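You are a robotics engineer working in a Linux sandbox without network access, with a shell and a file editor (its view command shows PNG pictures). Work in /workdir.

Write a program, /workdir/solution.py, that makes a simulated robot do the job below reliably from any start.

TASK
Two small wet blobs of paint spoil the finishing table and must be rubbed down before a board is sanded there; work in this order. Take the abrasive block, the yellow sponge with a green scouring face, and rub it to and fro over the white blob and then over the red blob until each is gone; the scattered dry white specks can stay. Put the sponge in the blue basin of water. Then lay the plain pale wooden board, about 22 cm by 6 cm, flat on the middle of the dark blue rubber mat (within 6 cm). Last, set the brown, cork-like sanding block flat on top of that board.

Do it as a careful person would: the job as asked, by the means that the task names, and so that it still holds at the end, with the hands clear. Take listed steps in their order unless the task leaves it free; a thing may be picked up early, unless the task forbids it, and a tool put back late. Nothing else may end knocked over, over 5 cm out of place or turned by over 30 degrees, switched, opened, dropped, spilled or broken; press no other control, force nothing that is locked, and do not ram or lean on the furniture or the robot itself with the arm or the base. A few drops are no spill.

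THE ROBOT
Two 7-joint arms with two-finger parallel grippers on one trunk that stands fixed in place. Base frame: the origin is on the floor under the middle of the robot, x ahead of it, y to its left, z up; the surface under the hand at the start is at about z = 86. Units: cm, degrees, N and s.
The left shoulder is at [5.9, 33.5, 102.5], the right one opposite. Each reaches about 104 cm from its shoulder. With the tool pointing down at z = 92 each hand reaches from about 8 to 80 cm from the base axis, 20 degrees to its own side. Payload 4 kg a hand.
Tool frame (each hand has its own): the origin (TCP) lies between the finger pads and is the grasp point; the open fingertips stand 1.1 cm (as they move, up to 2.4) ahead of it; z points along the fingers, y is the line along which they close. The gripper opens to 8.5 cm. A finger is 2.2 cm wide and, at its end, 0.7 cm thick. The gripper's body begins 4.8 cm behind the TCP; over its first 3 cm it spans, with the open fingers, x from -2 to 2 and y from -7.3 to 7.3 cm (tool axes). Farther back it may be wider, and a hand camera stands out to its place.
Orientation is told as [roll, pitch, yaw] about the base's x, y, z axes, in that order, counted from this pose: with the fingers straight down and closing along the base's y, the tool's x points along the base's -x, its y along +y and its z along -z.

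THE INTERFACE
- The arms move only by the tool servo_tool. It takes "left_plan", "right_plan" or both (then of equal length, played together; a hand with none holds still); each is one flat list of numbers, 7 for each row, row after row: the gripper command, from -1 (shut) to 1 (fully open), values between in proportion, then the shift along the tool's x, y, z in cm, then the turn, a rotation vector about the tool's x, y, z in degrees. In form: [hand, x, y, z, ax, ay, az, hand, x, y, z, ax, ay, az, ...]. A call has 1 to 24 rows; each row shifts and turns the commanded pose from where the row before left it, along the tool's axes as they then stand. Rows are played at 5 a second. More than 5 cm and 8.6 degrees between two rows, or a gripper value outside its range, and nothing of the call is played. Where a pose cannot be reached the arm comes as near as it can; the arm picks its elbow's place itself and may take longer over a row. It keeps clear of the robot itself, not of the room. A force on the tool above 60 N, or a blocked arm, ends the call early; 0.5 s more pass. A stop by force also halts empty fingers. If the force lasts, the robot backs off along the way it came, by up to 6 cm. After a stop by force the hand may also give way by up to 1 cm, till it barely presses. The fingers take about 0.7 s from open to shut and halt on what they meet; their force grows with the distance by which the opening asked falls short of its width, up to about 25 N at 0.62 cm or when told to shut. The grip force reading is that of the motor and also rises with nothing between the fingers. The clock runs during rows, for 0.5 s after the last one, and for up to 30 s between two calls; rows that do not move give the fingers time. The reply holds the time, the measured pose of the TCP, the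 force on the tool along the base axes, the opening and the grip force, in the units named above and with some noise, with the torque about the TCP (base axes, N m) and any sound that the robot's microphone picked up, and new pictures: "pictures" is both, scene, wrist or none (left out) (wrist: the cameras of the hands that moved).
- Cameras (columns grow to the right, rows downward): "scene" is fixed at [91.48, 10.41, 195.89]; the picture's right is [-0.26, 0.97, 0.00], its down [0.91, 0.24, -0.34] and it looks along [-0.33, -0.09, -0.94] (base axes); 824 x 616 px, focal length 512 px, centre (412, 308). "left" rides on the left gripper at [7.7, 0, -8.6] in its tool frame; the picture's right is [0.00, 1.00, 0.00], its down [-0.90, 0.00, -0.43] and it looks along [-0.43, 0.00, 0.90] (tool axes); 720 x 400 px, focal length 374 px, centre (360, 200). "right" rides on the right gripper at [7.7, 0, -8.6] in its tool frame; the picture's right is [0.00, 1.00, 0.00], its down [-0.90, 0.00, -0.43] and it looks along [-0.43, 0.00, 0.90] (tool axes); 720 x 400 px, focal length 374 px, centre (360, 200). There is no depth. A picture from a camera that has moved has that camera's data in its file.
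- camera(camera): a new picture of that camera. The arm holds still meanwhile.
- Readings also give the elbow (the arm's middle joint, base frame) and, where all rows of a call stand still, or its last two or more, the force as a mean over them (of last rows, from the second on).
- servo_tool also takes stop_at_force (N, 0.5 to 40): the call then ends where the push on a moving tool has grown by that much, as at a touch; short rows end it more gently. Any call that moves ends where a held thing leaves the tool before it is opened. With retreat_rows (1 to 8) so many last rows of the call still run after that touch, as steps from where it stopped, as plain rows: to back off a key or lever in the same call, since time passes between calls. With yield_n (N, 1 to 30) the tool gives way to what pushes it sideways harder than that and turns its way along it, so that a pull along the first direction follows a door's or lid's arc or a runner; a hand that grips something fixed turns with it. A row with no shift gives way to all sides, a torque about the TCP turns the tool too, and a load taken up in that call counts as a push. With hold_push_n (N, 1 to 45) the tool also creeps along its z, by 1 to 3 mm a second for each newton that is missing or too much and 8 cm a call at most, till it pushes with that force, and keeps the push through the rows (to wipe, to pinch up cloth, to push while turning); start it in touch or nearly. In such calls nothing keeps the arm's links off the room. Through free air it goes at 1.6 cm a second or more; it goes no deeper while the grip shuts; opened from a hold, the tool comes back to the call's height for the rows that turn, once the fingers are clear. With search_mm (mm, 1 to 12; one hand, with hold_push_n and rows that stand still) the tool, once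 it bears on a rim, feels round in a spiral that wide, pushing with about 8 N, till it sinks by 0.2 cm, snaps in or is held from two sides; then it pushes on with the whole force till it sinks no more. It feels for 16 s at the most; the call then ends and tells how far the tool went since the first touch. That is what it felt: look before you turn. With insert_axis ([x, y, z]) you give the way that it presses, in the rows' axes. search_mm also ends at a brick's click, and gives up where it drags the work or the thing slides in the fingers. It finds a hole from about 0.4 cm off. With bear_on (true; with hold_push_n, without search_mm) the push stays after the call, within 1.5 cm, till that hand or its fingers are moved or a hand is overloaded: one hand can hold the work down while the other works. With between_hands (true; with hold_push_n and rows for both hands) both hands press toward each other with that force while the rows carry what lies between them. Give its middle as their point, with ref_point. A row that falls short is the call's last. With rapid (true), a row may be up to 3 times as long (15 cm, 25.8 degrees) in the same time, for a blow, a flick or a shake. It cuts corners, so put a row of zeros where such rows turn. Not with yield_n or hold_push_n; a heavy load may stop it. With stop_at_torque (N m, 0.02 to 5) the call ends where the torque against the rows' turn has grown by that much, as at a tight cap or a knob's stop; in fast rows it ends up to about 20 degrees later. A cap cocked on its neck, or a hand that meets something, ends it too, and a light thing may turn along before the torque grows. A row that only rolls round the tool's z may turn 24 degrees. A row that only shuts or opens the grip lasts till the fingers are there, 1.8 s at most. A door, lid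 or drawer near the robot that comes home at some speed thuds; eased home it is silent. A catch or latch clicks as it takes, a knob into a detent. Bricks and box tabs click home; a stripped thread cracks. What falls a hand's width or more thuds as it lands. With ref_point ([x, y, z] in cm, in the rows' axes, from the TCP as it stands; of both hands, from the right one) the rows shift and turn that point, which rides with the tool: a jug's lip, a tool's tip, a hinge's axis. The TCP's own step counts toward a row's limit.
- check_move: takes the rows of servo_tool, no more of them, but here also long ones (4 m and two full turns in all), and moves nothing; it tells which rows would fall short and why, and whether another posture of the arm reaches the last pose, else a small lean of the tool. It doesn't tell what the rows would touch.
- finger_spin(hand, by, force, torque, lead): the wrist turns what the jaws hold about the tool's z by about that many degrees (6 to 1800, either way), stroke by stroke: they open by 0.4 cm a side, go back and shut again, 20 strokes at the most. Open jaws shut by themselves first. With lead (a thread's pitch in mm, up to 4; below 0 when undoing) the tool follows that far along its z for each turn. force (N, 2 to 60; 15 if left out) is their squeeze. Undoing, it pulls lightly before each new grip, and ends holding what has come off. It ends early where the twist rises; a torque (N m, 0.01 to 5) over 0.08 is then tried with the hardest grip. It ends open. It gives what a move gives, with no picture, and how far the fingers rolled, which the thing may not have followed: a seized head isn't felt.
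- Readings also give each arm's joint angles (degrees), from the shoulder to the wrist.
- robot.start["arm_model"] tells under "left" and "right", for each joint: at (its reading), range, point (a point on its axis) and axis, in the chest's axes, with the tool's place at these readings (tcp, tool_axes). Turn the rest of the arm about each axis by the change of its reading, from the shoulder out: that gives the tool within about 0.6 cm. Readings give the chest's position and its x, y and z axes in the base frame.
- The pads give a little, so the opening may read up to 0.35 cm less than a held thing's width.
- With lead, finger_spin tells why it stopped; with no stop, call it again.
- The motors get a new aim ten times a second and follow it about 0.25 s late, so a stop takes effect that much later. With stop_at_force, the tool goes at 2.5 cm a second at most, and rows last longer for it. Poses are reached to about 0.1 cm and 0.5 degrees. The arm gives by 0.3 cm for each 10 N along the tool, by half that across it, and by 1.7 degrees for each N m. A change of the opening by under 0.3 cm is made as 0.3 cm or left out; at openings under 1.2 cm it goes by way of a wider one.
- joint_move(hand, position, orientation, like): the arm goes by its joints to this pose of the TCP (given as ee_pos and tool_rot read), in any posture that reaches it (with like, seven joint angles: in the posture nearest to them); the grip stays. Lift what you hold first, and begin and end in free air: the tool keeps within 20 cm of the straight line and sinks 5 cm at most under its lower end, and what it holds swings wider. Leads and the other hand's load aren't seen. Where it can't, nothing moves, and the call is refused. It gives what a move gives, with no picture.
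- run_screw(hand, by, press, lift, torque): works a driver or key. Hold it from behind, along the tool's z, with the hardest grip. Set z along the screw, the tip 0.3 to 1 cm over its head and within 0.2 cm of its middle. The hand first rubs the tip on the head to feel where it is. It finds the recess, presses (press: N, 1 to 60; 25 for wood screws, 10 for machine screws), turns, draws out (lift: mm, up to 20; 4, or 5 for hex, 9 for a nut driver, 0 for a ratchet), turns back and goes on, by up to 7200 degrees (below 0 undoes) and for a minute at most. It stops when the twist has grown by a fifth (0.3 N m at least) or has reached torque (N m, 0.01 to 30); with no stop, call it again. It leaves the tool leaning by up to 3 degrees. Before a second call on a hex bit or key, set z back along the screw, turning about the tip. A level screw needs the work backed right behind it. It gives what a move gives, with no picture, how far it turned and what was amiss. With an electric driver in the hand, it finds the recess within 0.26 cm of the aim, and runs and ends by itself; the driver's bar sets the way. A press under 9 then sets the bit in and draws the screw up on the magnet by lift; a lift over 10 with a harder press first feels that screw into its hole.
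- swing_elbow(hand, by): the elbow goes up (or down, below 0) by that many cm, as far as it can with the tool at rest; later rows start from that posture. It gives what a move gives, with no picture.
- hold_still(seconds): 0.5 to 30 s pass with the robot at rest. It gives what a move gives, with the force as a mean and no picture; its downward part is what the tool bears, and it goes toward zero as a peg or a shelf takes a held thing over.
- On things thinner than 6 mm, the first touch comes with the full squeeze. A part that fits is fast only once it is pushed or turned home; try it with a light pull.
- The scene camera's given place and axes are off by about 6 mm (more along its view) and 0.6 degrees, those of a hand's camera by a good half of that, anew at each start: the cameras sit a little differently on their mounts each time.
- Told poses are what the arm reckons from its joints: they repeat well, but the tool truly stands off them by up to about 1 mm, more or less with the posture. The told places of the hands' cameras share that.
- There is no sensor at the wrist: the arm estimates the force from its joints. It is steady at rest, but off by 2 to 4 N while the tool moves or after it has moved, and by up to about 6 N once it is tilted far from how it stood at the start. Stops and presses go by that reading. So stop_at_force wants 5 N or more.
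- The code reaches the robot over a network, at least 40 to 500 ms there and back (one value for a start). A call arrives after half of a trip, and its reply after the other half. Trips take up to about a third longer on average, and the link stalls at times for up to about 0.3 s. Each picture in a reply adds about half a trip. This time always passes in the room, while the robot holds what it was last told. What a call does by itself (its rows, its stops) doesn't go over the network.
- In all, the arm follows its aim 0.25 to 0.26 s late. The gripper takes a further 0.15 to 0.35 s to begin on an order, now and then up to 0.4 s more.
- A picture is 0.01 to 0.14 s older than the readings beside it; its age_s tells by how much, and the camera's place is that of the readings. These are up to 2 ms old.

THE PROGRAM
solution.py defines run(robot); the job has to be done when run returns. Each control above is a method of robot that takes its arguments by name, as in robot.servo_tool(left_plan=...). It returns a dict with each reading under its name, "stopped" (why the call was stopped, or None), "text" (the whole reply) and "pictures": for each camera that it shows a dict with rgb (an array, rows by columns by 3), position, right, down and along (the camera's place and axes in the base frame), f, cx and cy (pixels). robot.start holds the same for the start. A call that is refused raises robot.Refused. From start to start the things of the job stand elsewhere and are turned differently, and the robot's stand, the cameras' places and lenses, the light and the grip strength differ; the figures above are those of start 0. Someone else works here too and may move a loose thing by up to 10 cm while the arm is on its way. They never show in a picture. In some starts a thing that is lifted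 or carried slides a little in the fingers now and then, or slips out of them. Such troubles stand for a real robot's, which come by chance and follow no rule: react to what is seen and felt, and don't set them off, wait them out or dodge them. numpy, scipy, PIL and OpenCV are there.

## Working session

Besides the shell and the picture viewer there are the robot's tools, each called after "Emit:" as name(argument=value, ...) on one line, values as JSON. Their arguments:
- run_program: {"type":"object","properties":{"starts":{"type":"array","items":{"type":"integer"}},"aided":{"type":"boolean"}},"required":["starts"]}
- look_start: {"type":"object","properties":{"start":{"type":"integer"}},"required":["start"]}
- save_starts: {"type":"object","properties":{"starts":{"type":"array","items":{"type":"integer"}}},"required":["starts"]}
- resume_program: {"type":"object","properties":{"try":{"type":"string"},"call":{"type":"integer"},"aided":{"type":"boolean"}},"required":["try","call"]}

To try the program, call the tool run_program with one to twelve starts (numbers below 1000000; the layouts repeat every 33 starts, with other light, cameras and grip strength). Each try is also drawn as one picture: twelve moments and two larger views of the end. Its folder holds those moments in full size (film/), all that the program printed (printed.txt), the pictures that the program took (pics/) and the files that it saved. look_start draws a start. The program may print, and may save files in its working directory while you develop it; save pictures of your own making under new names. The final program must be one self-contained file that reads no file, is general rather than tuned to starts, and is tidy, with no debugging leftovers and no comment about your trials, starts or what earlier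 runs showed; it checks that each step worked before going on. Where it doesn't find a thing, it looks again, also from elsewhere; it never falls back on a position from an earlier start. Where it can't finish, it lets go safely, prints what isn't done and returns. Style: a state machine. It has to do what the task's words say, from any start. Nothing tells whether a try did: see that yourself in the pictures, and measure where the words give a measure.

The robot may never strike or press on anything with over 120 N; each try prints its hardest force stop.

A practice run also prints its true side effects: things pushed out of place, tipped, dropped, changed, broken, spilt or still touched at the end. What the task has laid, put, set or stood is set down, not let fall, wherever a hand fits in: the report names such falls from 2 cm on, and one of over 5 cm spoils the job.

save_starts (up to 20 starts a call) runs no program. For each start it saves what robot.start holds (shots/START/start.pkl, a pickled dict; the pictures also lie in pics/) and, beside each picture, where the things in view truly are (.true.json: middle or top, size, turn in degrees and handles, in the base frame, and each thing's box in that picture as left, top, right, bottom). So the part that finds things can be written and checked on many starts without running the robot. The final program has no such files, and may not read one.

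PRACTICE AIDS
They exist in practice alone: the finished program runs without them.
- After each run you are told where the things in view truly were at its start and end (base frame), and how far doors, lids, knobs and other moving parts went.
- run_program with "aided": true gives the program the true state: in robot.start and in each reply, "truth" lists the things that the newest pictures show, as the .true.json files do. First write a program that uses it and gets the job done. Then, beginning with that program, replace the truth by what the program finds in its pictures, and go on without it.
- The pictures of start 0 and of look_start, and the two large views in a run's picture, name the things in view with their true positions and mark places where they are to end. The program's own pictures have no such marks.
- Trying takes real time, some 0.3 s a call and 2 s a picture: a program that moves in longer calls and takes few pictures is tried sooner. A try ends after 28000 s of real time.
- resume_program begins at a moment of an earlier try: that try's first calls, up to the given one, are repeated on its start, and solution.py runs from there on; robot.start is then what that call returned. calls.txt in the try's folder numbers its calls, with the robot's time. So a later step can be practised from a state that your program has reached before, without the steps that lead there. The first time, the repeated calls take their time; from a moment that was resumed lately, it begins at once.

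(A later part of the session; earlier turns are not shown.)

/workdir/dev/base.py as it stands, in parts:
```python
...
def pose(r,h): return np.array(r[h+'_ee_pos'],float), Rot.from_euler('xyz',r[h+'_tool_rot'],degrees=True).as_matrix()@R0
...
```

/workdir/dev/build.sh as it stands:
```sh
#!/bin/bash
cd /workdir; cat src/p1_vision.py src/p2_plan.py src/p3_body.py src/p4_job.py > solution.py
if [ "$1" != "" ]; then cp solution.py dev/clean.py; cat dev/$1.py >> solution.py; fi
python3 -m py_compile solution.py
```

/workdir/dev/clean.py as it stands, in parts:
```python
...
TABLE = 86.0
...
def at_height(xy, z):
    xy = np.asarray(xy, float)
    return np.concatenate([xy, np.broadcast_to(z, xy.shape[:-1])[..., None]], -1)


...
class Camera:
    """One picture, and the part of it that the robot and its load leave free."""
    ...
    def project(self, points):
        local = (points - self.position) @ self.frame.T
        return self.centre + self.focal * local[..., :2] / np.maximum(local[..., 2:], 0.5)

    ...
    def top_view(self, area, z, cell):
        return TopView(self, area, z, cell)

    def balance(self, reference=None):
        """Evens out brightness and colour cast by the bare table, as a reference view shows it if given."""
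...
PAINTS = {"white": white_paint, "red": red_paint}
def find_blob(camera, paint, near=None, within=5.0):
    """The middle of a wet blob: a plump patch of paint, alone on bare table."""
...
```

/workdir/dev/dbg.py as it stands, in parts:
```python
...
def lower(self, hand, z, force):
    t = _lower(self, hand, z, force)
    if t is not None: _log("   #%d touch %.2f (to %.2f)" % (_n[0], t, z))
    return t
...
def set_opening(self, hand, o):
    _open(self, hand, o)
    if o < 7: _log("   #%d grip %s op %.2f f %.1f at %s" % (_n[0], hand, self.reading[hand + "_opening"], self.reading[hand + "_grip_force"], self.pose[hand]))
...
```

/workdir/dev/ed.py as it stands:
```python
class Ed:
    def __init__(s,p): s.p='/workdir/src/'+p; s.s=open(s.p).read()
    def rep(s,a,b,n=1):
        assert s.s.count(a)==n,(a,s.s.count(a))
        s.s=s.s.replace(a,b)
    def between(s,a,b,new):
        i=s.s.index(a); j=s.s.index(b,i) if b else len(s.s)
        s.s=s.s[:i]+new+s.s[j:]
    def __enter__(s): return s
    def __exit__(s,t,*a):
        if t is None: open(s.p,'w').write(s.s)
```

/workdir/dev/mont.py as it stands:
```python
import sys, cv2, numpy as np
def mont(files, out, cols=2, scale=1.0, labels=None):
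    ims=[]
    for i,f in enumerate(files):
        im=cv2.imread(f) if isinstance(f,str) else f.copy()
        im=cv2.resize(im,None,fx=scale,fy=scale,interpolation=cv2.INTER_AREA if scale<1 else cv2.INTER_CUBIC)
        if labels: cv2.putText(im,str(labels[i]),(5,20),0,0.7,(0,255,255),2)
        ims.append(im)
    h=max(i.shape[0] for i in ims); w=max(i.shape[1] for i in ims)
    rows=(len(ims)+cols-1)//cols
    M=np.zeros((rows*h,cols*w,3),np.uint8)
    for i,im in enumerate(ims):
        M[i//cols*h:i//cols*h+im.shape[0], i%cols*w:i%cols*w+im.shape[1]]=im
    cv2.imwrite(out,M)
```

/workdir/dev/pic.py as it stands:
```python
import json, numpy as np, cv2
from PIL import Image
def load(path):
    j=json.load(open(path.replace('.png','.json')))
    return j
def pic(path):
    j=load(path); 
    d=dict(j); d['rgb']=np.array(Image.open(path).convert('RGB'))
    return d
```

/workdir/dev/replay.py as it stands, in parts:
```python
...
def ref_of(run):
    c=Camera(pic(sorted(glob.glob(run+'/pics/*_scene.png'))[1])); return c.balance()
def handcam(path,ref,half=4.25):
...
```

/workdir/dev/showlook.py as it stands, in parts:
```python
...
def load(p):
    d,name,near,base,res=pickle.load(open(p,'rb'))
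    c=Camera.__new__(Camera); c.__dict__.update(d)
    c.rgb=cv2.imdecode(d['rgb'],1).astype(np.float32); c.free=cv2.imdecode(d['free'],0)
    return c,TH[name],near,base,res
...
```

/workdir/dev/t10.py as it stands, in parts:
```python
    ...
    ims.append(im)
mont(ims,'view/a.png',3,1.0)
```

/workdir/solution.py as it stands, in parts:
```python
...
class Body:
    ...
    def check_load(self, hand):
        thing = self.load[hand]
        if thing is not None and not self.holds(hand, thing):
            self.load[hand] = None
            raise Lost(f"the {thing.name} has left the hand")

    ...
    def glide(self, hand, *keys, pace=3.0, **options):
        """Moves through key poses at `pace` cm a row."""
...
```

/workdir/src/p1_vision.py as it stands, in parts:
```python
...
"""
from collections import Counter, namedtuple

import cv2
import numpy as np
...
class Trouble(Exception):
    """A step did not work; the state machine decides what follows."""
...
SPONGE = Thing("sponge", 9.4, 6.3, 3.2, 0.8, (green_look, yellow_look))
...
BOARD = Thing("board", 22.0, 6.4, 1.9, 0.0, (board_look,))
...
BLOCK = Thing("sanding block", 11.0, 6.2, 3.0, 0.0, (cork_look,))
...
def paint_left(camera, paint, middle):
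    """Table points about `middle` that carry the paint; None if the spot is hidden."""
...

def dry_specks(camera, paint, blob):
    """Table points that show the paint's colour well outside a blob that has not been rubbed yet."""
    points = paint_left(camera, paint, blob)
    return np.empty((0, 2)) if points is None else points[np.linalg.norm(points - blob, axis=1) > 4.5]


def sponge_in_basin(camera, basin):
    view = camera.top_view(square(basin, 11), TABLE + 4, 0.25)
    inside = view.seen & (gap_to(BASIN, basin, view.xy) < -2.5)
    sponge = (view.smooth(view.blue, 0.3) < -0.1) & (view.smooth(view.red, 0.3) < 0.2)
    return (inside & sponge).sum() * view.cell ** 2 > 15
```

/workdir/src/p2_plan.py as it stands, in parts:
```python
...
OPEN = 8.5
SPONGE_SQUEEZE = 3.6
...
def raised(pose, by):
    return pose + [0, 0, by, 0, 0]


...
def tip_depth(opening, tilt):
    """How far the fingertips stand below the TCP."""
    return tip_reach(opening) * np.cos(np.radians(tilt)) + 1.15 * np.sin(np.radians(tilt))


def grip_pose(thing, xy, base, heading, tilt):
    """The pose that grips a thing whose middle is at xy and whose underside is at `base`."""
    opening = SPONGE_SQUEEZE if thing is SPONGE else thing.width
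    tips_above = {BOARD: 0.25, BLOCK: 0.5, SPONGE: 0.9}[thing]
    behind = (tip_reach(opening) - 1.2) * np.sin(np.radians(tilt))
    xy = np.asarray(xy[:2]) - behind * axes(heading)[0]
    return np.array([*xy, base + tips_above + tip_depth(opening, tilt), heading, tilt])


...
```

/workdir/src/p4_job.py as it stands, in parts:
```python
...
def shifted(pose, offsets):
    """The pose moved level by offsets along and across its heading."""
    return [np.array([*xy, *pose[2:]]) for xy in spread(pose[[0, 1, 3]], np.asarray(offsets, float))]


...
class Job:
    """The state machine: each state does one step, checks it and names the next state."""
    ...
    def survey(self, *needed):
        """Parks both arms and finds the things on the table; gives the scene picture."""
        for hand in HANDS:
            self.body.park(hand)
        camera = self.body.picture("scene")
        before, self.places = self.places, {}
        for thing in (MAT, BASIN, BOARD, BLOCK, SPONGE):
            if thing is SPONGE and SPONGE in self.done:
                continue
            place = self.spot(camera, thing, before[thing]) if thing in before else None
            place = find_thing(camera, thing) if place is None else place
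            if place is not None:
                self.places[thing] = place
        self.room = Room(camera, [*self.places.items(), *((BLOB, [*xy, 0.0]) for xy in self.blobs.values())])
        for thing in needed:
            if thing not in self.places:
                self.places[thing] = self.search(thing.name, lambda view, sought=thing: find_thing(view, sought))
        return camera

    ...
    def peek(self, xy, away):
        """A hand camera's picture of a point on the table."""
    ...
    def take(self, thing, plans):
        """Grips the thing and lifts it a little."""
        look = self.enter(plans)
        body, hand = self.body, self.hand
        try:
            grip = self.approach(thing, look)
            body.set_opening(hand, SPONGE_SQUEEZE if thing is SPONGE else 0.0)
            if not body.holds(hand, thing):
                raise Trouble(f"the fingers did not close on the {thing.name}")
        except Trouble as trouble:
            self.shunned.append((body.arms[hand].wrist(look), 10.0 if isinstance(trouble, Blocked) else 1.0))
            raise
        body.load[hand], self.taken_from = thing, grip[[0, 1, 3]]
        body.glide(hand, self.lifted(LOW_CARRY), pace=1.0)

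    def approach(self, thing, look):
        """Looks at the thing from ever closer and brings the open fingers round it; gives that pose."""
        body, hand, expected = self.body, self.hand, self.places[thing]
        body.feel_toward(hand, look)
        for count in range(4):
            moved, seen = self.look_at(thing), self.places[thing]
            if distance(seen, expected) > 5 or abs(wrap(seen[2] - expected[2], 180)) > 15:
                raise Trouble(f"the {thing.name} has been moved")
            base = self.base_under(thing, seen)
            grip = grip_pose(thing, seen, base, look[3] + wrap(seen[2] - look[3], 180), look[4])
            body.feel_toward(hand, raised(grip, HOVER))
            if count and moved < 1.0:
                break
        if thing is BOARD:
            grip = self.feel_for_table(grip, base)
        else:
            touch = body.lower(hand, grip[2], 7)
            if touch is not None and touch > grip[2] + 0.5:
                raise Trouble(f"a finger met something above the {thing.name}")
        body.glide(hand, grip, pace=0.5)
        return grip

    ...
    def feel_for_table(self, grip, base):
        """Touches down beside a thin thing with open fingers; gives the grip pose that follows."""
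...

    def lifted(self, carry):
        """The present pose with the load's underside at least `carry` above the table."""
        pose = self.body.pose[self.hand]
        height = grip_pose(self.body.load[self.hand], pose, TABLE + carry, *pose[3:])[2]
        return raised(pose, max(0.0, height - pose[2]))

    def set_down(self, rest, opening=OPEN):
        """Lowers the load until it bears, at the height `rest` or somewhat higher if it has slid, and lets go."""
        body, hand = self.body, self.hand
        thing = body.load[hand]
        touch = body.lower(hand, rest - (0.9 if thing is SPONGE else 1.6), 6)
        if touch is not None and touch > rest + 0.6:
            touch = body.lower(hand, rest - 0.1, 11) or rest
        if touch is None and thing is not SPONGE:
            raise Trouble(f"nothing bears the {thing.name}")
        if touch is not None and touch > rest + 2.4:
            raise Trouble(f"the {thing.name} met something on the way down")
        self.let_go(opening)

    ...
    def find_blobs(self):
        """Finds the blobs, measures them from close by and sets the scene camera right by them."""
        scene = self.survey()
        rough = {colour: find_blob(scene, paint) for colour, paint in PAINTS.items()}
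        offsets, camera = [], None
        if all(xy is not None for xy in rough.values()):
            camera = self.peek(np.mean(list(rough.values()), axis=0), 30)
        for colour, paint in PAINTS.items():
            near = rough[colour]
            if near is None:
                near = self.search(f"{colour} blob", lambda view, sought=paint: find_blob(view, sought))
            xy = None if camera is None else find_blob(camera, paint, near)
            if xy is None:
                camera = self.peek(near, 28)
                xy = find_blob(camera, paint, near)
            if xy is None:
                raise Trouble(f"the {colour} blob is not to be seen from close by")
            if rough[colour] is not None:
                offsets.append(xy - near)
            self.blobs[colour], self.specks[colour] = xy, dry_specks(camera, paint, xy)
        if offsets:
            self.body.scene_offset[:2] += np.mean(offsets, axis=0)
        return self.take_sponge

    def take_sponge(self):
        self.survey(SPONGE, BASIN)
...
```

Emit:
run_program(starts=[19,20,21,22,23,24,25,26,27,29,30,40])

```text
start 19: the program ran to its end; ended at 401 s after 166 calls; force stops 0; side effects: none; picture: runs/015_start19/film.png
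truly, at the start (base frame, cm): grout sponge middle [36.5, 8.3, 87.6]; water basin middle [60.7, 20.8, 90.0], turned -83.0 degrees; maple offcut middle [58.2, -41.4, 86.9], turned 116.0 degrees; sanding mat middle [88.2, -33.0, 86.2], turned -2.0 degrees; sanding block middle [25.5, -16.6, 87.5], turned 127.0 degrees; tack cloth middle [31.8, 24.6, 86.3], its own corners [[39.0, 33.6, 86.4], [23.4, 31.9, 86.3], [24.8, 16.2, 86.3], [40.4, 17.9, 86.4]], 100% lying open; caulking gun trigger middle [37.5, -45.4, 87.8], turned to -0.0 degrees (shut 0.0, open 20.0); caulking gun middle [36.3, -51.3, 88.1], turned 10.0 degrees
truly, at the end (base frame, cm): grout sponge middle [60.2, 21.0, 88.0]; water basin middle [60.7, 20.8, 90.0], turned -83.0 degrees; maple offcut middle [88.5, -33.6, 87.3], turned -169.0 degrees; sanding mat middle [88.2, -33.0, 86.2], turned -2.0 degrees; sanding block middle [88.7, -33.4, 89.8], turned 12.0 degrees; caulking gun trigger middle [37.5, -45.4, 87.8], turned to -0.0 degrees (shut 0.0, open 20.0); caulking gun middle [36.3, -51.3, 88.1], turned 10.0 degrees; tack cloth middle [31.8, 24.6, 86.3], its own corners [[39.0, 33.6, 86.4], [23.4, 31.9, 86.3], [24.8, 16.2, 86.3], [40.4, 17.9, 86.4]], 100% lying open
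truly, parts that move: caulking gun trigger turns from 0 (shut) to 20 (open) degrees: -0 at the start, -0 to -0 on the way, -0 at the end; plinth frame turns from -1 (shut) to 1 (open) degrees: -1 at the start, -1 to -1 on the way, -1 at the end; spray bottle trigger turns from 0 (shut) to 20 (open) degrees: -0 at the start, -0 to -0 on the way, -0 at the end
The job is done.

start 20: the program ran to its end; ended at 337 s after 142 calls; force stops 0; side effects: none; picture: runs/015_start20/film.png
truly, at the start (base frame, cm): grout sponge middle [32.9, 11.3, 87.6]; water basin middle [55.6, 26.5, 90.0], turned 113.0 degrees; maple offcut middle [52.0, -22.0, 86.9], turned 180.0 degrees; sanding mat middle [90.9, -14.1, 86.2], turned 106.0 degrees; sanding block middle [35.2, -13.1, 87.5], turned 98.0 degrees; tack cloth middle [31.8, 29.6, 86.3], its own corners [[39.0, 38.6, 86.4], [23.4, 36.9, 86.3], [24.8, 21.2, 86.3], [40.4, 22.9, 86.4]], 100% lying open; caulking gun trigger middle [37.5, -40.4, 87.8], turned to -0.0 degrees (shut 0.0, open 20.0)
truly, at the end (base frame, cm): grout sponge middle [57.5, 26.4, 88.0]; water basin middle [55.6, 26.5, 90.0], turned 113.0 degrees; maple offcut middle [91.9, -14.4, 87.3], turned -150.0 degrees; sanding mat middle [90.9, -14.1, 86.2], turned 106.0 degrees; sanding block middle [92.1, -14.6, 89.8], turned 30.0 degrees; caulking gun middle [36.3, -46.3, 88.1], turned 10.0 degrees; caulking gun trigger middle [37.5, -40.4, 87.8], turned to -0.0 degrees (shut 0.0, open 20.0); tack cloth middle [31.8, 29.6, 86.3], its own corners [[39.0, 38.6, 86.4], [23.4, 36.9, 86.3], [24.8, 21.2, 86.3], [40.4, 22.9, 86.4]], 100% lying open; nozzle cap middle [34.9, -69.9, 88.8], turned 10.0 degrees
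truly, parts that move: caulking gun trigger turns from 0 (shut) to 20 (open) degrees: -0 at the start, -0 to -0 on the way, -0 at the end; plinth frame turns from -1 (shut) to 1 (open) degrees: -1 at the start, -1 to -1 on the way, -1 at the end
The job is done.

start 21: the program ran to its end; ended at 370 s after 160 calls; force stops 0; side effects: none; picture: runs/015_start21/film.png
truly, at the start (base frame, cm): grout sponge middle [43.8, -15.6, 87.6]; water basin middle [62.3, 20.0, 90.0], turned 169.0 degrees; maple offcut middle [57.0, -27.0, 86.9], turned -180.0 degrees; sanding mat middle [84.3, -7.2, 86.2], turned -1.0 degrees; sanding block middle [30.9, -13.6, 87.5], turned -56.0 degrees; tack cloth middle [36.8, 24.7, 86.3], its own corners [[44.0, 33.6, 86.4], [28.3, 31.9, 86.3], [29.8, 16.2, 86.3], [45.4, 17.9, 86.4]], 100% lying open; caulking gun trigger middle [42.5, -45.4, 87.8], turned to -0.0 degrees (shut 0.0, open 20.0); caulking gun middle [41.3, -51.2, 88.1], turned 10.0 degrees
truly, at the end (base frame, cm): grout sponge middle [62.2, 21.0, 88.0]; water basin middle [62.3, 20.0, 90.0], turned 169.0 degrees; maple offcut middle [84.4, -7.0, 87.3], turned -150.0 degrees; sanding mat middle [84.3, -7.2, 86.2], turned -1.0 degrees; sanding block middle [84.4, -6.4, 89.8], turned -150.0 degrees; caulking gun middle [41.3, -51.2, 88.1], turned 10.0 degrees; caulking gun trigger middle [42.5, -45.4, 87.8], turned to -0.0 degrees (shut 0.0, open 20.0); tack cloth middle [36.8, 24.7, 86.3], its own corners [[44.0, 33.6, 86.4], [28.3, 31.9, 86.3], [29.8, 16.2, 86.3], [45.4, 17.9, 86.4]], 100% lying open
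truly, parts that move: caulking gun trigger turns from 0 (shut) to 20 (open) degrees: -0 at the start, -0 to -0 on the way, -0 at the end; plinth frame turns from -1 (shut) to 1 (open) degrees: -1 at the start, -1 to -1 on the way, -1 at the end
  trouble: the sanding block has left the hand
The job is done.

start 22: the program ran to its end; ended at 393 s after 165 calls; force stops 0; side effects: none; picture: runs/015_start22/film.png
truly, at the start (base frame, cm): grout sponge middle [26.0, 11.2, 87.6]; water basin middle [62.3, 24.8, 90.0], turned -78.0 degrees; maple offcut middle [52.0, -22.0, 86.9], turned 180.0 degrees; sanding mat middle [81.7, -23.2, 86.2], turned 101.0 degrees; sanding block middle [25.4, -13.5, 87.5], turned 45.0 degrees; caulking gun trigger middle [37.5, -40.4, 87.8], turned to -0.0 degrees (shut 0.0, open 20.0); tack cloth middle [31.8, 29.6, 86.3], its own corners [[39.0, 38.6, 86.4], [23.4, 36.9, 86.3], [24.8, 21.2, 86.3], [40.4, 22.9, 86.4]], 100% lying open; caulking gun middle [36.3, -46.3, 88.1], turned 10.0 degrees
truly, at the end (base frame, cm): grout sponge middle [62.4, 24.7, 88.0]; water basin middle [62.3, 24.8, 90.0], turned -78.0 degrees; maple offcut middle [82.1, -22.8, 87.3], turned 135.0 degrees; sanding mat middle [81.7, -23.2, 86.2], turned 101.0 degrees; sanding block middle [82.6, -22.8, 89.8], turned -45.0 degrees; caulking gun middle [36.3, -46.3, 88.1], turned 10.0 degrees; caulking gun trigger middle [37.5, -40.4, 87.8], turned to -0.0 degrees (shut 0.0, open 20.0); tack cloth middle [31.8, 29.6, 86.3], its own corners [[39.0, 38.6, 86.4], [23.4, 36.9, 86.3], [24.8, 21.2, 86.3], [40.4, 22.9, 86.4]], 100% lying open; nozzle cap middle [34.9, -69.9, 88.8], turned 10.0 degrees
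truly, parts that move: caulking gun trigger turns from 0 (shut) to 20 (open) degrees: -0 at the start, -0 to -0 on the way, -0 at the end; plinth frame turns from -1 (shut) to 1 (open) degrees: -1 at the start, -1 to -1 on the way, -1 at the end
  trouble: the sanding block has left the hand
  trouble: the sanding block has been moved
The job is done.

start 23: the program ran to its end; ended at 412 s after 163 calls; force stops 0; side effects: none; picture: runs/015_start23/film.png
truly, at the start (base frame, cm): grout sponge middle [25.8, 13.8, 87.6]; water basin middle [54.3, 30.9, 90.0], turned 77.0 degrees; maple offcut middle [52.0, -17.0, 86.9], turned 180.0 degrees; sanding mat middle [80.6, -9.2, 86.2], turned 100.0 degrees; sanding block middle [26.3, 0.9, 87.5], turned -69.0 degrees; caulking gun trigger middle [37.5, -35.4, 87.8], turned to -0.0 degrees (shut 0.0, open 20.0); tack cloth middle [31.8, 34.6, 86.3], its own corners [[39.0, 43.6, 86.4], [23.4, 41.9, 86.3], [24.8, 26.2, 86.3], [40.4, 27.9, 86.4]], 100% lying open; caulking gun middle [36.3, -41.3, 88.1], turned 10.0 degrees
truly, at the end (base frame, cm): grout sponge middle [55.3, 31.3, 88.0]; water basin middle [54.3, 30.9, 90.0], turned 77.0 degrees; maple offcut middle [80.5, -9.1, 87.3], turned -150.0 degrees; sanding mat middle [80.6, -9.2, 86.2], turned 100.0 degrees; sanding block middle [80.8, -8.8, 89.8], turned -150.0 degrees; caulking gun middle [36.3, -41.3, 88.1], turned 10.0 degrees; caulking gun trigger middle [37.5, -35.4, 87.8], turned to -0.0 degrees (shut 0.0, open 20.0); tack cloth middle [31.8, 34.6, 86.3], its own corners [[39.0, 43.6, 86.4], [23.4, 41.9, 86.3], [24.8, 26.2, 86.3], [40.4, 27.9, 86.4]], 100% lying open; nozzle cap middle [34.9, -64.9, 88.8],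 turned 10.0 degrees
truly, parts that move: caulking gun trigger turns from 0 (shut) to 20 (open) degrees: -0 at the start, -0 to -0 on the way, -0 at the end; plinth frame turns from -1 (shut) to 1 (open) degrees: -1 at the start, -1 to -1 on the way, -1 at the end
  trouble: the sanding block has left the hand
The job is done.

start 24: the program ran to its end; ended at 338 s after 141 calls; force stops 0; side effects: none; picture: runs/015_start24/film.png
truly, at the start (base frame, cm): grout sponge middle [30.0, 5.1, 87.6]; water basin middle [63.2, 23.3, 90.0], turned -121.0 degrees; maple offcut middle [69.7, -8.3, 86.9], turned 84.0 degrees; sanding mat middle [96.1, -22.6, 86.2], turned 81.0 degrees; sanding block middle [35.5, -11.0, 87.5], turned -81.0 degrees; tack cloth middle [36.8, 24.6, 86.3], its own corners [[44.0, 33.5, 86.4], [28.4, 31.8, 86.3], [29.8, 16.2, 86.3], [45.4, 17.9, 86.4]], 100% lying open; caulking gun trigger middle [42.5, -45.4, 87.8], turned to -0.0 degrees (shut 0.0, open 20.0); caulking gun middle [41.3, -51.3, 88.1], turned 10.0 degrees
truly, at the end (base frame, cm): grout sponge middle [62.7, 24.4, 88.0]; water basin middle [63.2, 23.3, 90.0], turned -121.0 degrees; maple offcut middle [96.4, -22.4, 87.3], turned 24.0 degrees; sanding mat middle [96.1, -22.6, 86.2], turned 81.0 degrees; sanding block middle [96.8, -22.4, 89.8], turned -156.0 degrees; caulking gun middle [41.3, -51.3, 88.1], turned 10.0 degrees; caulking gun trigger middle [42.5, -45.4, 87.8], turned to -0.0 degrees (shut 0.0, open 20.0); tack cloth middle [36.8, 24.6, 86.3], its own corners [[44.0, 33.5, 86.4], [28.4, 31.8, 86.3], [29.8, 16.2, 86.3], [45.4, 17.9, 86.4]], 100% lying open
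truly, parts that move: caulking gun trigger turns from 0 (shut) to 20 (open) degrees: -0 at the start, -0 to -0 on the way, -0 at the end; plinth frame turns from -1 (shut) to 1 (open) degrees: -1 at the start, -1 to -1 on the way, -1 at the end; spray bottle trigger turns from 0 (shut) to 20 (open) degrees: -0 at the start, -0 to -0 on the way, -0 at the end
The job is done.

start 25: the program ran to its end; ended at 460 s after 162 calls; force stops 0; side effects: none; picture: runs/015_start25/film.png
truly, at the start (base frame, cm): grout sponge middle [29.4, 10.3, 87.6]; water basin middle [62.1, 33.9, 90.0], turned -29.0 degrees; maple offcut middle [67.4, -26.1, 86.9], turned -81.0 degrees; sanding mat middle [92.2, -17.2, 86.2], turned 94.0 degrees; sanding block middle [33.8, -2.7, 87.5], turned 15.0 degrees; tack cloth middle [36.8, 34.6, 86.3], its own corners [[44.0, 43.5, 86.4], [28.4, 41.8, 86.3], [29.8, 26.2, 86.3], [45.4, 27.9, 86.4]], 100% lying open; caulking gun trigger middle [42.5, -35.4, 87.8], turned to -0.0 degrees (shut 0.0, open 20.0); caulking gun middle [41.3, -41.3, 88.1], turned 10.0 degrees
truly, at the end (base frame, cm): grout sponge middle [61.4, 34.2, 88.0]; water basin middle [62.1, 33.9, 90.0], turned -29.0 degrees; maple offcut middle [92.3, -17.4, 87.3], turned -6.0 degrees; sanding mat middle [92.2, -17.2, 86.2], turned 94.0 degrees; sanding block middle [92.6, -17.7, 89.8], turned -5.0 degrees; caulking gun middle [41.3, -41.3, 88.1], turned 10.0 degrees; caulking gun trigger middle [42.5, -35.4, 87.8], turned to -0.0 degrees (shut 0.0, open 20.0); tack cloth middle [36.8, 34.6, 86.3], its own corners [[44.0, 43.5, 86.4], [28.4, 41.8, 86.3], [29.8, 26.2, 86.3], [45.4, 27.9, 86.4]], 100% lying open; nozzle cap middle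 [39.9, -64.9, 88.8], turned 10.0 degrees
truly, parts that move: caulking gun trigger turns from 0 (shut) to 20 (open) degrees: -0 at the start, -0 to -0 on the way, -0 at the end; plinth frame turns from -1 (shut) to 1 (open) degrees: -1 at the start, -1 to -1 on the way, -1 at the end
  trouble: the sanding block has left the hand
The job is done.

start 26: the program ran to its end; ended at 361 s after 140 calls; force stops 0; side effects: none; picture: runs/015_start26/film.png
truly, at the start (base frame, cm): grout sponge middle [34.4, 7.7, 87.6]; water basin middle [62.9, 28.9, 90.0], turned -41.0 degrees; maple offcut middle [57.0, -22.0, 86.9], turned 180.0 degrees; sanding mat middle [88.9, -19.5, 86.2], turned 83.0 degrees; sanding block middle [35.5, -7.5, 87.5], turned 98.0 degrees; tack cloth middle [36.8, 29.6, 86.3], its own corners [[44.0, 38.5, 86.4], [28.4, 36.8, 86.3], [29.8, 21.2, 86.3], [45.4, 22.9, 86.4]], 100% lying open; caulking gun trigger middle [42.5, -40.4, 87.8], turned to -0.0 degrees (shut 0.0, open 20.0)
truly, at the end (base frame, cm): grout sponge middle [62.7, 28.7, 88.0]; water basin middle [62.9, 28.9, 90.0], turned -41.0 degrees; maple offcut middle [89.0, -19.3, 87.3], turned -165.0 degrees; sanding mat middle [88.9, -19.5, 86.2], turned 83.0 degrees; sanding block middle [89.0, -19.4, 89.8], turned 15.0 degrees; caulking gun middle [41.3, -46.3, 88.1], turned 10.0 degrees; caulking gun trigger middle [42.5, -40.4, 87.8], turned to -0.0 degrees (shut 0.0, open 20.0); tack cloth middle [36.8, 29.6, 86.3], its own corners [[44.0, 38.5, 86.4], [28.4, 36.8, 86.3], [29.8, 21.2, 86.3], [45.4, 22.9, 86.4]], 100% lying open; nozzle cap middle [39.9, -69.9, 88.8], turned 10.0 degrees
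truly, parts that move: caulking gun trigger turns from 0 (shut) to 20 (open) degrees: -0 at the start, -0 to -0 on the way, -0 at the end; plinth frame turns from -1 (shut) to 1 (open) degrees: -1 at the start, -1 to -1 on the way, -1 at the end; leveling leg screw turns from -432 (shut) to 432 (open) degrees: -360 at the start, -360 to -360 on the way, -360 at the end
The job is done.

start 27: the program ran to its end; ended at 385 s after 139 calls; force stops 0; side effects: none; picture: runs/015_start27/film.png
truly, at the start (base frame, cm): grout sponge middle [41.7, -9.6, 87.6]; water basin middle [58.0, 27.2, 90.0], turned 177.0 degrees; maple offcut middle [59.8, -29.8, 86.9], turned -98.0 degrees; sanding mat middle [86.8, -17.9, 86.2], turned -81.0 degrees; sanding block middle [29.8, -3.1, 87.5], turned 111.0 degrees; caulking gun trigger middle [42.5, -40.4, 87.8], turned to -0.0 degrees (shut 0.0, open 20.0); caulking gun middle [41.3, -46.2, 88.1], turned 10.0 degrees; tack cloth middle [36.8, 29.7, 86.3], its own corners [[44.0, 38.6, 86.4], [28.3, 36.9, 86.3], [29.8, 21.2, 86.3], [45.4, 22.9, 86.4]], 100% lying open
truly, at the end (base frame, cm): grout sponge middle [57.4, 27.2, 88.0]; water basin middle [58.0, 27.2, 90.0], turned 177.0 degrees; maple offcut middle [86.9, -18.6, 87.3], turned -158.0 degrees; sanding mat middle [86.8, -17.9, 86.2], turned -81.0 degrees; sanding block middle [86.8, -18.3, 89.8], turned 22.0 degrees; caulking gun middle [41.3, -46.2, 88.1], turned 10.0 degrees; caulking gun trigger middle [42.5, -40.4, 87.8], turned to -0.0 degrees (shut 0.0, open 20.0); tack cloth middle [36.8, 29.7, 86.3], its own corners [[44.0, 38.6, 86.4], [28.3, 36.9, 86.3], [29.8, 21.2, 86.3], [45.4, 22.9, 86.4]], 100% lying open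; nozzle cap middle [39.9, -69.9, 88.8], turned 10.0 degrees
truly, parts that move: caulking gun trigger turns from 0 (shut) to 20 (open) degrees: -0 at the start, -0 to -0 on the way, -0 at the end; plinth frame turns from -1 (shut) to 1 (open) degrees: -1 at the start, -1 to -1 on the way, -1 at the end
The job is done.

start 29: the program ran to its end; ended at 427 s after 186 calls; force stops 0; side effects: none; picture: runs/015_start29/film.png
truly, at the start (base frame, cm): grout sponge middle [32.8, 2.4, 87.6]; water basin middle [60.5, 22.1, 90.0], turned 115.0 degrees; maple offcut middle [52.0, -27.0, 86.9], turned -180.0 degrees; sanding mat middle [85.2, -19.5, 86.2], turned -92.0 degrees; sanding block middle [29.2, -7.4, 87.5], turned -4.0 degrees; caulking gun trigger middle [37.5, -45.4, 87.8], turned to -0.0 degrees (shut 0.0, open 20.0); tack cloth middle [31.8, 24.7, 86.3], its own corners [[39.0, 33.6, 86.4], [23.3, 31.9, 86.3], [24.8, 16.2, 86.3], [40.4, 17.9, 86.4]], 100% lying open; caulking gun middle [36.3, -51.2, 88.1], turned 10.0 degrees
truly, at the end (base frame, cm): grout sponge middle [60.1, 22.4, 88.0]; water basin middle [60.5, 22.1, 90.0], turned 115.0 degrees; maple offcut middle [85.5, -20.5, 87.3], turned 165.0 degrees; sanding mat middle [85.2, -19.5, 86.2], turned -92.0 degrees; sanding block middle [86.1, -20.5, 89.8], turned -15.0 degrees; caulking gun middle [36.3, -51.2, 88.1], turned 10.0 degrees; caulking gun trigger middle [37.5, -45.4, 87.8], turned to -0.0 degrees (shut 0.0, open 20.0); tack cloth middle [31.8, 24.7, 86.3], its own corners [[39.0, 33.6, 86.4], [23.3, 31.9, 86.3], [24.8, 16.2, 86.3], [40.4, 17.9, 86.4]], 100% lying open; nozzle cap middle [34.9, -74.9, 88.8], turned 10.0 degrees
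truly, parts that move: caulking gun trigger turns from 0 (shut) to 20 (open) degrees: -0 at the start, -0 to -0 on the way, -0 at the end; plinth frame turns from -1 (shut) to 1 (open) degrees: -1 at the start, -1 to -1 on the way, -1 at the end
The job is done.

start 30: the program ran to its end; ended at 365 s after 159 calls; force stops 0; side effects: none; picture: runs/015_start30/film.png
truly, at the start (base frame, cm): grout sponge middle [25.3, 8.8, 87.6]; water basin middle [62.8, 25.7, 90.0], turned 172.0 degrees; maple offcut middle [52.0, -22.0, 86.9], turned -180.0 degrees; sanding mat middle [86.5, -24.2, 86.2], turned 121.0 degrees; sanding block middle [32.9, -8.5, 87.5], turned 157.0 degrees; tack cloth middle [31.8, 29.7, 86.3], its own corners [[39.0, 38.6, 86.4], [23.3, 36.9, 86.3], [24.8, 21.2, 86.3], [40.4, 22.9, 86.4]], 100% lying open; caulking gun trigger middle [37.5, -40.4, 87.8], turned to -0.0 degrees (shut 0.0, open 20.0); caulking gun middle [36.3, -46.2, 88.1], turned 10.0 degrees
truly, at the end (base frame, cm): grout sponge middle [62.1, 26.1, 88.0]; water basin middle [62.8, 25.7, 90.0], turned 172.0 degrees; maple offcut middle [86.9, -24.6, 87.3], turned -165.0 degrees; sanding mat middle [86.5, -24.2, 86.2], turned 121.0 degrees; sanding block middle [87.1, -24.4, 89.8], turned 14.0 degrees; caulking gun middle [36.3, -46.2, 88.1], turned 10.0 degrees; caulking gun trigger middle [37.5, -40.4, 87.8], turned to -0.0 degrees (shut 0.0, open 20.0); tack cloth middle [31.8, 29.7, 86.3], its own corners [[39.0, 38.6, 86.4], [23.3, 36.9, 86.3], [24.8, 21.2, 86.3], [40.4, 22.9, 86.4]], 100% lying open; nozzle cap middle [34.9, -69.9, 88.8], turned 10.0 degrees
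truly, parts that move: caulking gun trigger turns from 0 (shut) to 20 (open) degrees: -0 at the start, -0 to -0 on the way, -0 at the end; plinth frame turns from -1 (shut) to 1 (open) degrees: -1 at the start, -1 to -1 on the way, -1 at the end
  trouble: the sanding block has left the hand
The job is done.

start 40: the program ran to its end; ended at 335 s after 139 calls; force stops 0; side effects: none; picture: runs/015_start40/film.png
truly, at the start (base frame, cm): grout sponge middle [33.8, 12.2, 87.6]; water basin middle [63.1, 10.1, 90.0], turned -90.0 degrees; maple offcut middle [65.2, -35.0, 86.9], turned -117.0 degrees; sanding mat middle [90.4, -19.2, 86.2], turned -81.0 degrees; sanding block middle [37.9, -9.4, 87.5], turned 68.0 degrees; caulking gun trigger middle [37.5, -40.4, 87.8], turned to -0.0 degrees (shut 0.0, open 20.0); caulking gun middle [36.3, -46.3, 88.1], turned 10.0 degrees; tack cloth middle [31.8, 29.6, 86.3], its own corners [[39.0, 38.6, 86.4], [23.4, 36.9, 86.3], [24.8, 21.2, 86.3], [40.4, 22.9, 86.4]], 100% lying open
truly, at the end (base frame, cm): grout sponge middle [63.5, 11.3, 88.0]; water basin middle [63.3, 10.2, 90.0], turned -91.0 degrees; maple offcut middle [89.7, -18.9, 87.3], turned -177.0 degrees; sanding mat middle [90.4, -19.2, 86.2], turned -81.0 degrees; sanding block middle [89.8, -18.4, 89.8], turned 3.0 degrees; caulking gun middle [36.3, -46.3, 88.1], turned 10.0 degrees; caulking gun trigger middle [37.5, -40.4, 87.8], turned to -0.0 degrees (shut 0.0, open 20.0); tack cloth middle [31.8, 29.6, 86.3], its own corners [[39.0, 38.6, 86.4], [23.4, 36.9, 86.3], [24.8, 21.2, 86.3], [40.4, 22.9, 86.4]], 100% lying open; nozzle cap middle [34.9, -69.9, 88.8], turned 10.0 degrees
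truly, parts that move: caulking gun trigger turns from 0 (shut) to 20 (open) degrees: -0 at the start, -0 to -0 on the way, -0 at the end; plinth frame turns from -1 (shut) to 1 (open) degrees: -1 at the start, -1 to -1 on the way, -1 at the end
The job is done.
```

```bash
cd /workdir && cat > dev/paintcheck.py <<'E'
from replay import *
ims=[]
for run in [r for a in sys.argv[1:] for r in sorted(glob.glob(f'runs/{a}_start*'),key=lambda s:int(s.split('start')[1]))]:
    P=sorted(glob.glob(run+'/pics/*_scene.png'))
    a,b=Camera(pic(P[1])),Camera(pic(P[-1])); a.balance()
    mid=np.mean([find_blob(a,p) for p in PAINTS.values()],0)
    pair=[]
    for c in (a,b):
        v=c.top_view((mid[0]-10,mid[0]+10,mid[1]-15,mid[1]+15),TABLE,0.11)
        px=c.project(at_height(v.xy,TABLE)).astype(np.float32)
        pair.append(cv2.remap(c.rgb,px,None,cv2.INTER_CUBIC).clip(0,255).astype(np.uint8)[...,::-1].copy())
    im=np.concatenate(pair,0); cv2.putText(im,run.split('start')[1],(3,18),0,0.6,(0,0,0),2); ims.append(im)
mont(ims,'view/a.png',6,1.0)
E
python3 dev/paintcheck.py 014 015; for s in runs/015_start*; do echo "$s $(grep -h 'left [0-9]' $s/dbg.txt | awk '{printf "%s:%s ",$2,$4}')"; done; grep -h "None\|STOP" runs/015_start*/dbg.txt | grep -v "scene sponge" | cut -c1-110
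```

```text
runs/015_start19 -0.10/5:0 0.15/4:0 -0.30/4:0 0.15/3:0 
runs/015_start20 0.15/6:0 -0.10/6:0 0.15/4:0 -0.30/6:0 
runs/015_start21 -0.10/5:0 -0.10/5:0 0.15/5:0 -0.10/5:0 
runs/015_start22 -0.10/7:0 0.15/6:0 0.15/7:0 0.15/6:0 
runs/015_start23 -0.30/7:35 -0.10/6:0 -0.10/5:0 -0.10/6:0 
runs/015_start24 -0.10/8:97 -0.10/9:0 0.15/7:0 -0.10/9:0 
runs/015_start25 -0.30/8:0 -0.10/6:0 -0.10/7:0 -0.10/6:0 
runs/015_start26 0.15/7:0 0.15/6:0 -0.10/7:0 -0.10/7:0 
runs/015_start27 0.15/6:0 -0.10/7:0 -0.10/6:0 0.15/6:0 
runs/015_start29 -0.10/7:24 -0.10/6:5 -0.30/8:0 -0.45/7:0 -0.30/6:0 
runs/015_start30 -0.30/7:0 0.15/6:0 0.15/4:0 0.15/5:0 
runs/015_start40 0.15/7:0 -0.10/8:0 0.15/6:0 -0.10/8:0 
   #51 scene sanding block: [ 24.8 -16.6 127.6] -> None
   #51 scene sanding block: [ 35.4 -13.5  98.4] -> None
   #133 STOP stopped in row 7 (right hand): the held thing left the tool; the commanded pose is now the measur
   #51 scene sanding block: [ 25.  -13.5  45.2] -> None
   #128 STOP stopped in row 15 (left hand): the held thing left the tool; the commanded pose is now the measur
   #132 scene sanding block: [ 25.5 -13.4  44.1] -> None
   #55 scene sanding block: [ 25.8   1.  110.7] -> None
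   #136 STOP stopped in row 11 (right hand): the held thing left the tool; the commanded pose is now the measu
   #140 scene sanding block: [ 26.    0.5 110.9] -> None
   #53 scene sanding block: [ 35.7 -11.8  99.2] -> None
   #54 scene sanding block: [33.9 -3.3 13.9] -> None
   #111 scene sanding block: [33.9 -3.4 14.7] -> None
   #134 STOP stopped in row 16 (right hand): the held thing left the tool; the commanded pose is now the measu
   #138 scene sanding block: [34.4 -2.8 15.5] -> None
   #49 scene sanding block: [35.9 -7.7 97.7] -> None
   #21 scene sanding block: [ 29.   -3.3 112.1] -> None
   #51 scene sanding block: [ 29.   -3.3 112.1] -> None
   #70 scene sanding block: [28.9 -8.2 -4.4] -> None
   #54 scene sanding block: [ 32.7  -8.7 155.2] -> None
   #132 STOP stopped in row 6 (right hand): the held thing left the tool; the commanded pose is now the measur
   #136 scene sanding block: [ 33.   -8.5 156.9] -> None
```

View /workdir/view/a.png

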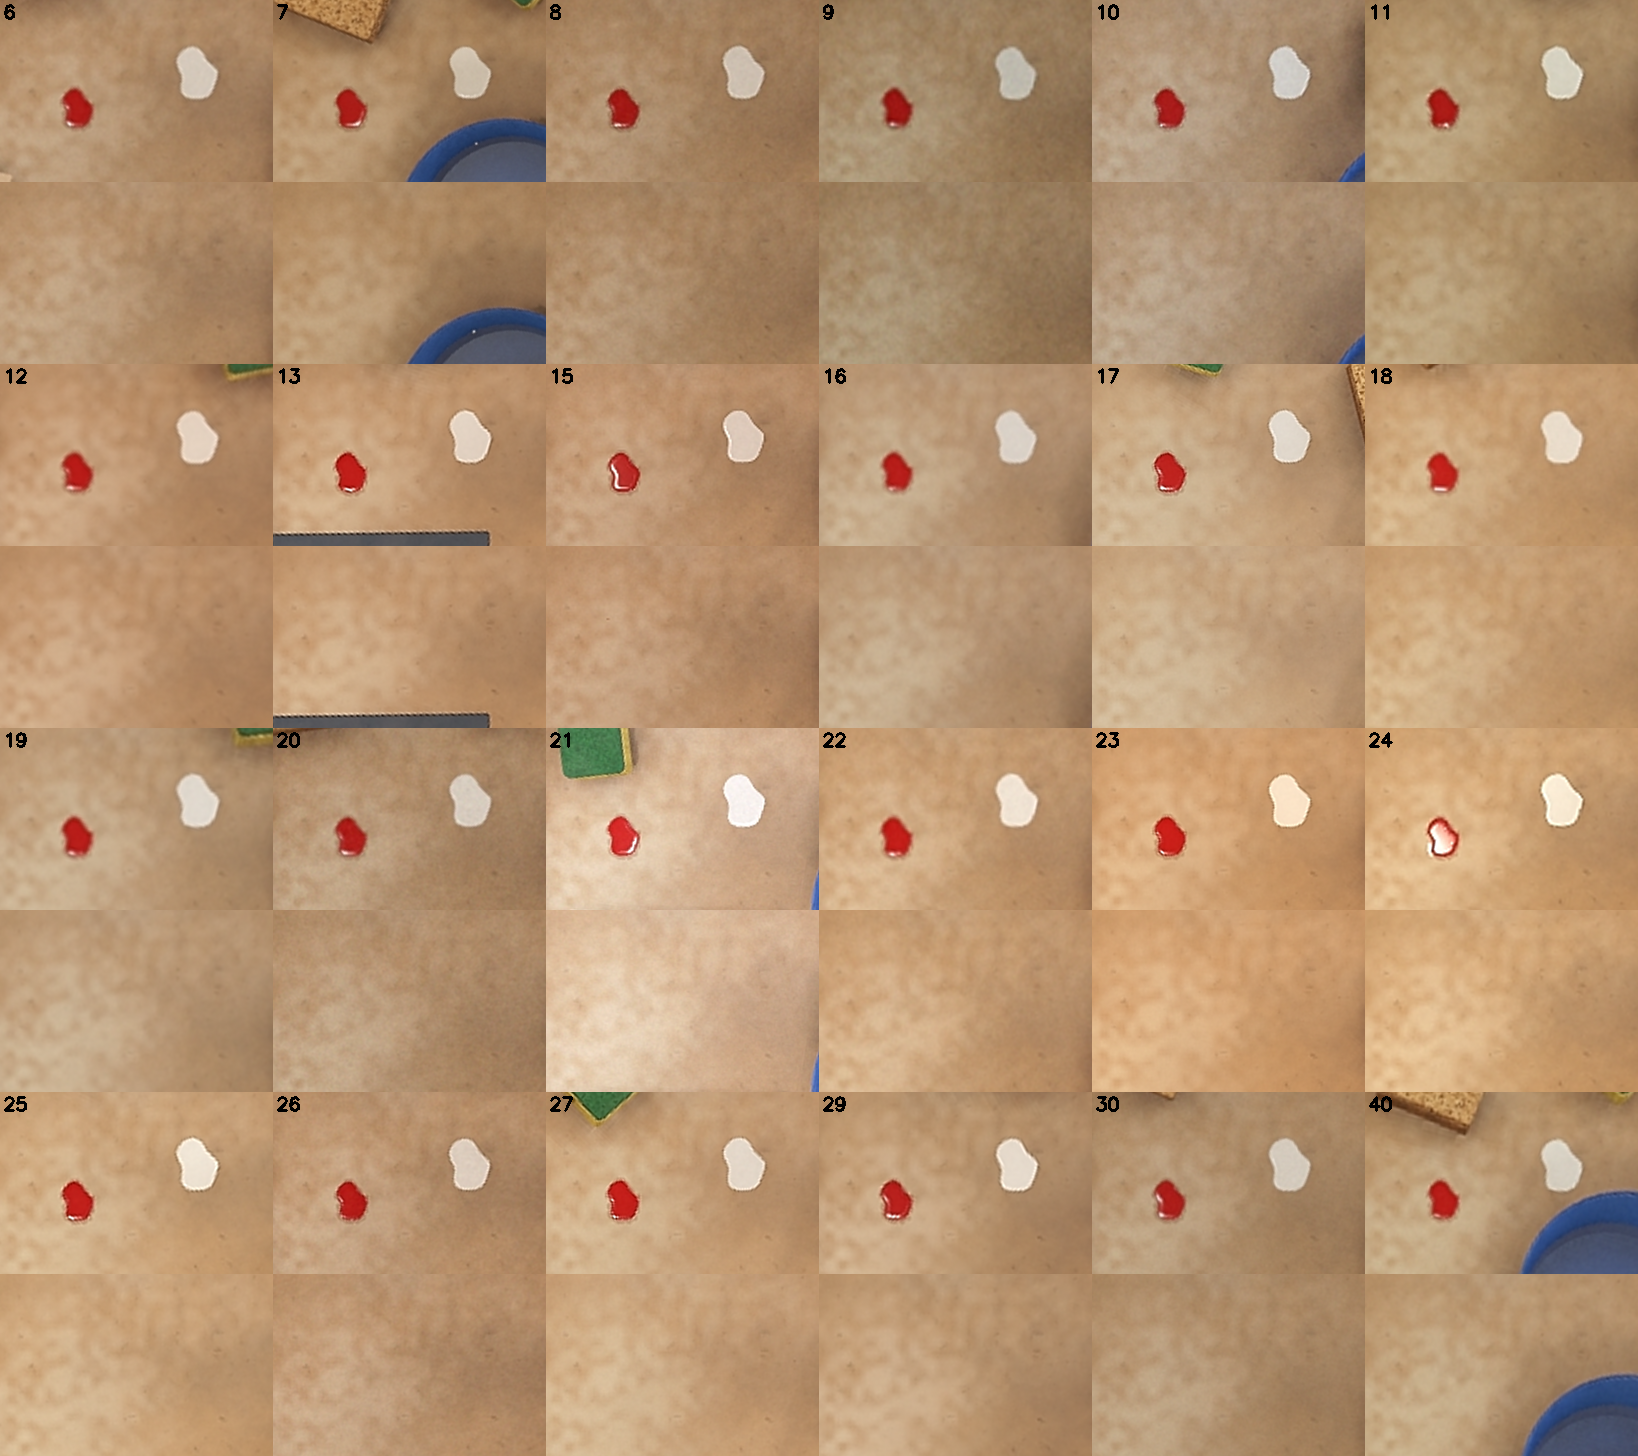

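```bash
cd /workdir && cp solution.py dev/v015_dbg.py && cat > dev/e1.py <<'E'
import sys; sys.path.insert(0,'dev')
from ed import Ed
with Ed('p1_vision.py') as e:
    e.between('def dry_specks','def sponge_in_basin','''def blob_and_specks(camera, paint, near=None):
    """A blob's middle, and the points of its colour that lie well outside it; None if it is not seen."""
    middle = find_blob(camera, paint, near)
    points = None if middle is None else paint_left(camera, paint, middle)
    return None if points is None else (middle, points[np.linalg.norm(points - middle, axis=1) > 4.5])


''')
with Ed('p4_job.py') as e:
    e.between('''        if thing is BOARD:
            grip = self.feel_for_table''','''        body.glide(hand, grip, pace=0.5)''','''        grip = self.feel_for_table(grip, base) if thing is BOARD else self.feel_beside(thing, grip, base)
''')
    e.rep('''    def lifted(self, carry):''','''    def feel_beside(self, thing, grip, base):
        """Goes down beside a thick thing; gives the grip pose, a higher one if a finger meets something low."""
        touch = self.body.lower(self.hand, grip[2], 7)
        if touch is None:
            return grip
        met = touch - tip_depth(OPEN, grip[4])
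        if met > base + thing.height - 0.7:
            raise Trouble(f"a finger met something as high as the {thing.name}")
        return raised(grip, max(0.0, met + 0.1 + tip_depth(held_width(thing), grip[4]) - grip[2]))

    def lifted(self, carry):''')
    e.between('        offsets, camera = [], None','        return self.take_sponge\n\n    def take_sponge','''        seen = [xy for xy in rough.values() if xy is not None]
        camera, offsets = self.peek(np.mean(seen, axis=0), 30) if seen else None, []
        for colour, paint in PAINTS.items():
            near, found = rough[colour], None
            if near is not None:
                found = blob_and_specks(camera, paint, near) or blob_and_specks(self.peek(near, 26), paint, near)
            if found is None:
                found = self.search(f"{colour} blob", partial(blob_and_specks, paint=paint))
            else:
                offsets.append(found[0] - near)
            self.blobs[colour], self.specks[colour] = found
        if offsets:
            self.body.scene_offset[:2] += np.mean(offsets, axis=0)
''')
    e.rep('lambda view, sought=thing: find_thing(view, sought)','partial(find_thing, thing=thing)')
    e.rep("body.set_opening(hand, SPONGE_SQUEEZE if thing is SPONGE else 0.0)","body.set_opening(hand, SPONGE_SQUEEZE if thing is SPONGE else 0.0)")
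    e.rep('touch > rest + 2.4','touch > rest + 2.6')
with Ed('p2_plan.py') as e:
    e.rep('''def grip_pose(''','''def held_width(thing):
    return SPONGE_SQUEEZE if thing is SPONGE else thing.width


def grip_pose(''')
    e.rep('''    opening = SPONGE_SQUEEZE if thing is SPONGE else thing.width
    tips_above''','''    opening = held_width(thing)
    tips_above''')
with Ed('p1_vision.py') as e:
    e.rep('from collections import Counter, namedtuple\n','from collections import Counter, namedtuple\nfrom functools import partial\n')
E
python3 dev/e1.py
cp dev/dbg.py dev/fault.py; cat >> dev/fault.py <<'E'

_run0 = run
def run(robot):
    y = round(robot.start["left_ee_pos"][1] * 100) % 1000
    mode = MODES.pop(0) if False else int(open("/workdir/dev/mode.txt").read()) if False else None
    _run0(robot)
E
cat > dev/mkfault.py <<'E'
import sys
body={
'search':'''
_ft, _fb = find_thing, find_blob
_hidden = Counter()
def find_thing(camera, thing, *a, **k):
    if not camera.is_close and thing in (BLOCK, BOARD, SPONGE) and _st[0] == {BLOCK: "take_block", BOARD: "take_board", SPONGE: "take_sponge"}[thing] and _hidden[thing] < 2:
        _hidden[thing] += 1; return None
    return _ft(camera, thing, *a, **k)
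def find_blob(camera, paint, *a, **k):
    return None if not camera.is_close else _fb(camera, paint, *a, **k)
_st = [None]
_p = print
def print(text):
    if " s: " in text: _st[0] = text.split()[-1]
    _p(text)
_search = Job.search
def search(self, name, finder):
    r = _search(self, name, finder); print("search %s -> %s" % (name, r[0] if isinstance(r, tuple) else r)); return r
Job.search = search
''',
'back':'''
_cnt = Counter()
_sd = Job.set_down
def set_down(self, rest, opening=OPEN):
    th = self.body.load[self.hand]; _cnt[th] += 1
    if _cnt[th] <= 2:
        self.body.lower(self.hand, rest + 0.8, 6); raise Trouble("fault at " + th.name)
    return _sd(self, rest, opening)
Job.set_down = set_down
_ps = Job.press_sponge
def ps(self, rub):
    _cnt["p"] += 1
    if _cnt["p"] == 2: self.body.set_opening(self.hand, 7.5); self.body.opening[self.hand] = SPONGE_SQUEEZE
    if _cnt["p"] == 2: self.body.glide(self.hand, raised(self.body.pose[self.hand], 3))
    return _ps(self, rub)
Job.press_sponge = ps
''',
'beside':'''
_cnt = Counter()
_lay = Job.lay
def lay(self, thing, end, base):
    if thing is BLOCK and base > TABLE + 1:
        _cnt[thing] += 1
        if _cnt[thing] <= 2:
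            off = [0, 6.9] if _cnt[thing] == 1 else [0, 0]
            p = shifted(self.body.pose[self.hand], [off])[0]
            if _cnt[thing] == 2: p = shifted(p, [[-2, 4.2]])[0] + [0, 0, 0, 25, 0]
            self.body.glide(self.hand, p); self.body.glide(self.hand, raised(p, -1.5), pace=1)
            self.body.set_opening(self.hand, OPEN); self.body.check_load(self.hand)
    return _lay(self, thing, end, base)
Job.lay = lay
'''}[sys.argv[1]]
open('/workdir/dev/fault.py','w').write(open('/workdir/dev/dbg.py').read()+body)
E
python3 dev/mkfault.py search && dev/build.sh fault
```

```text
(no output)
```

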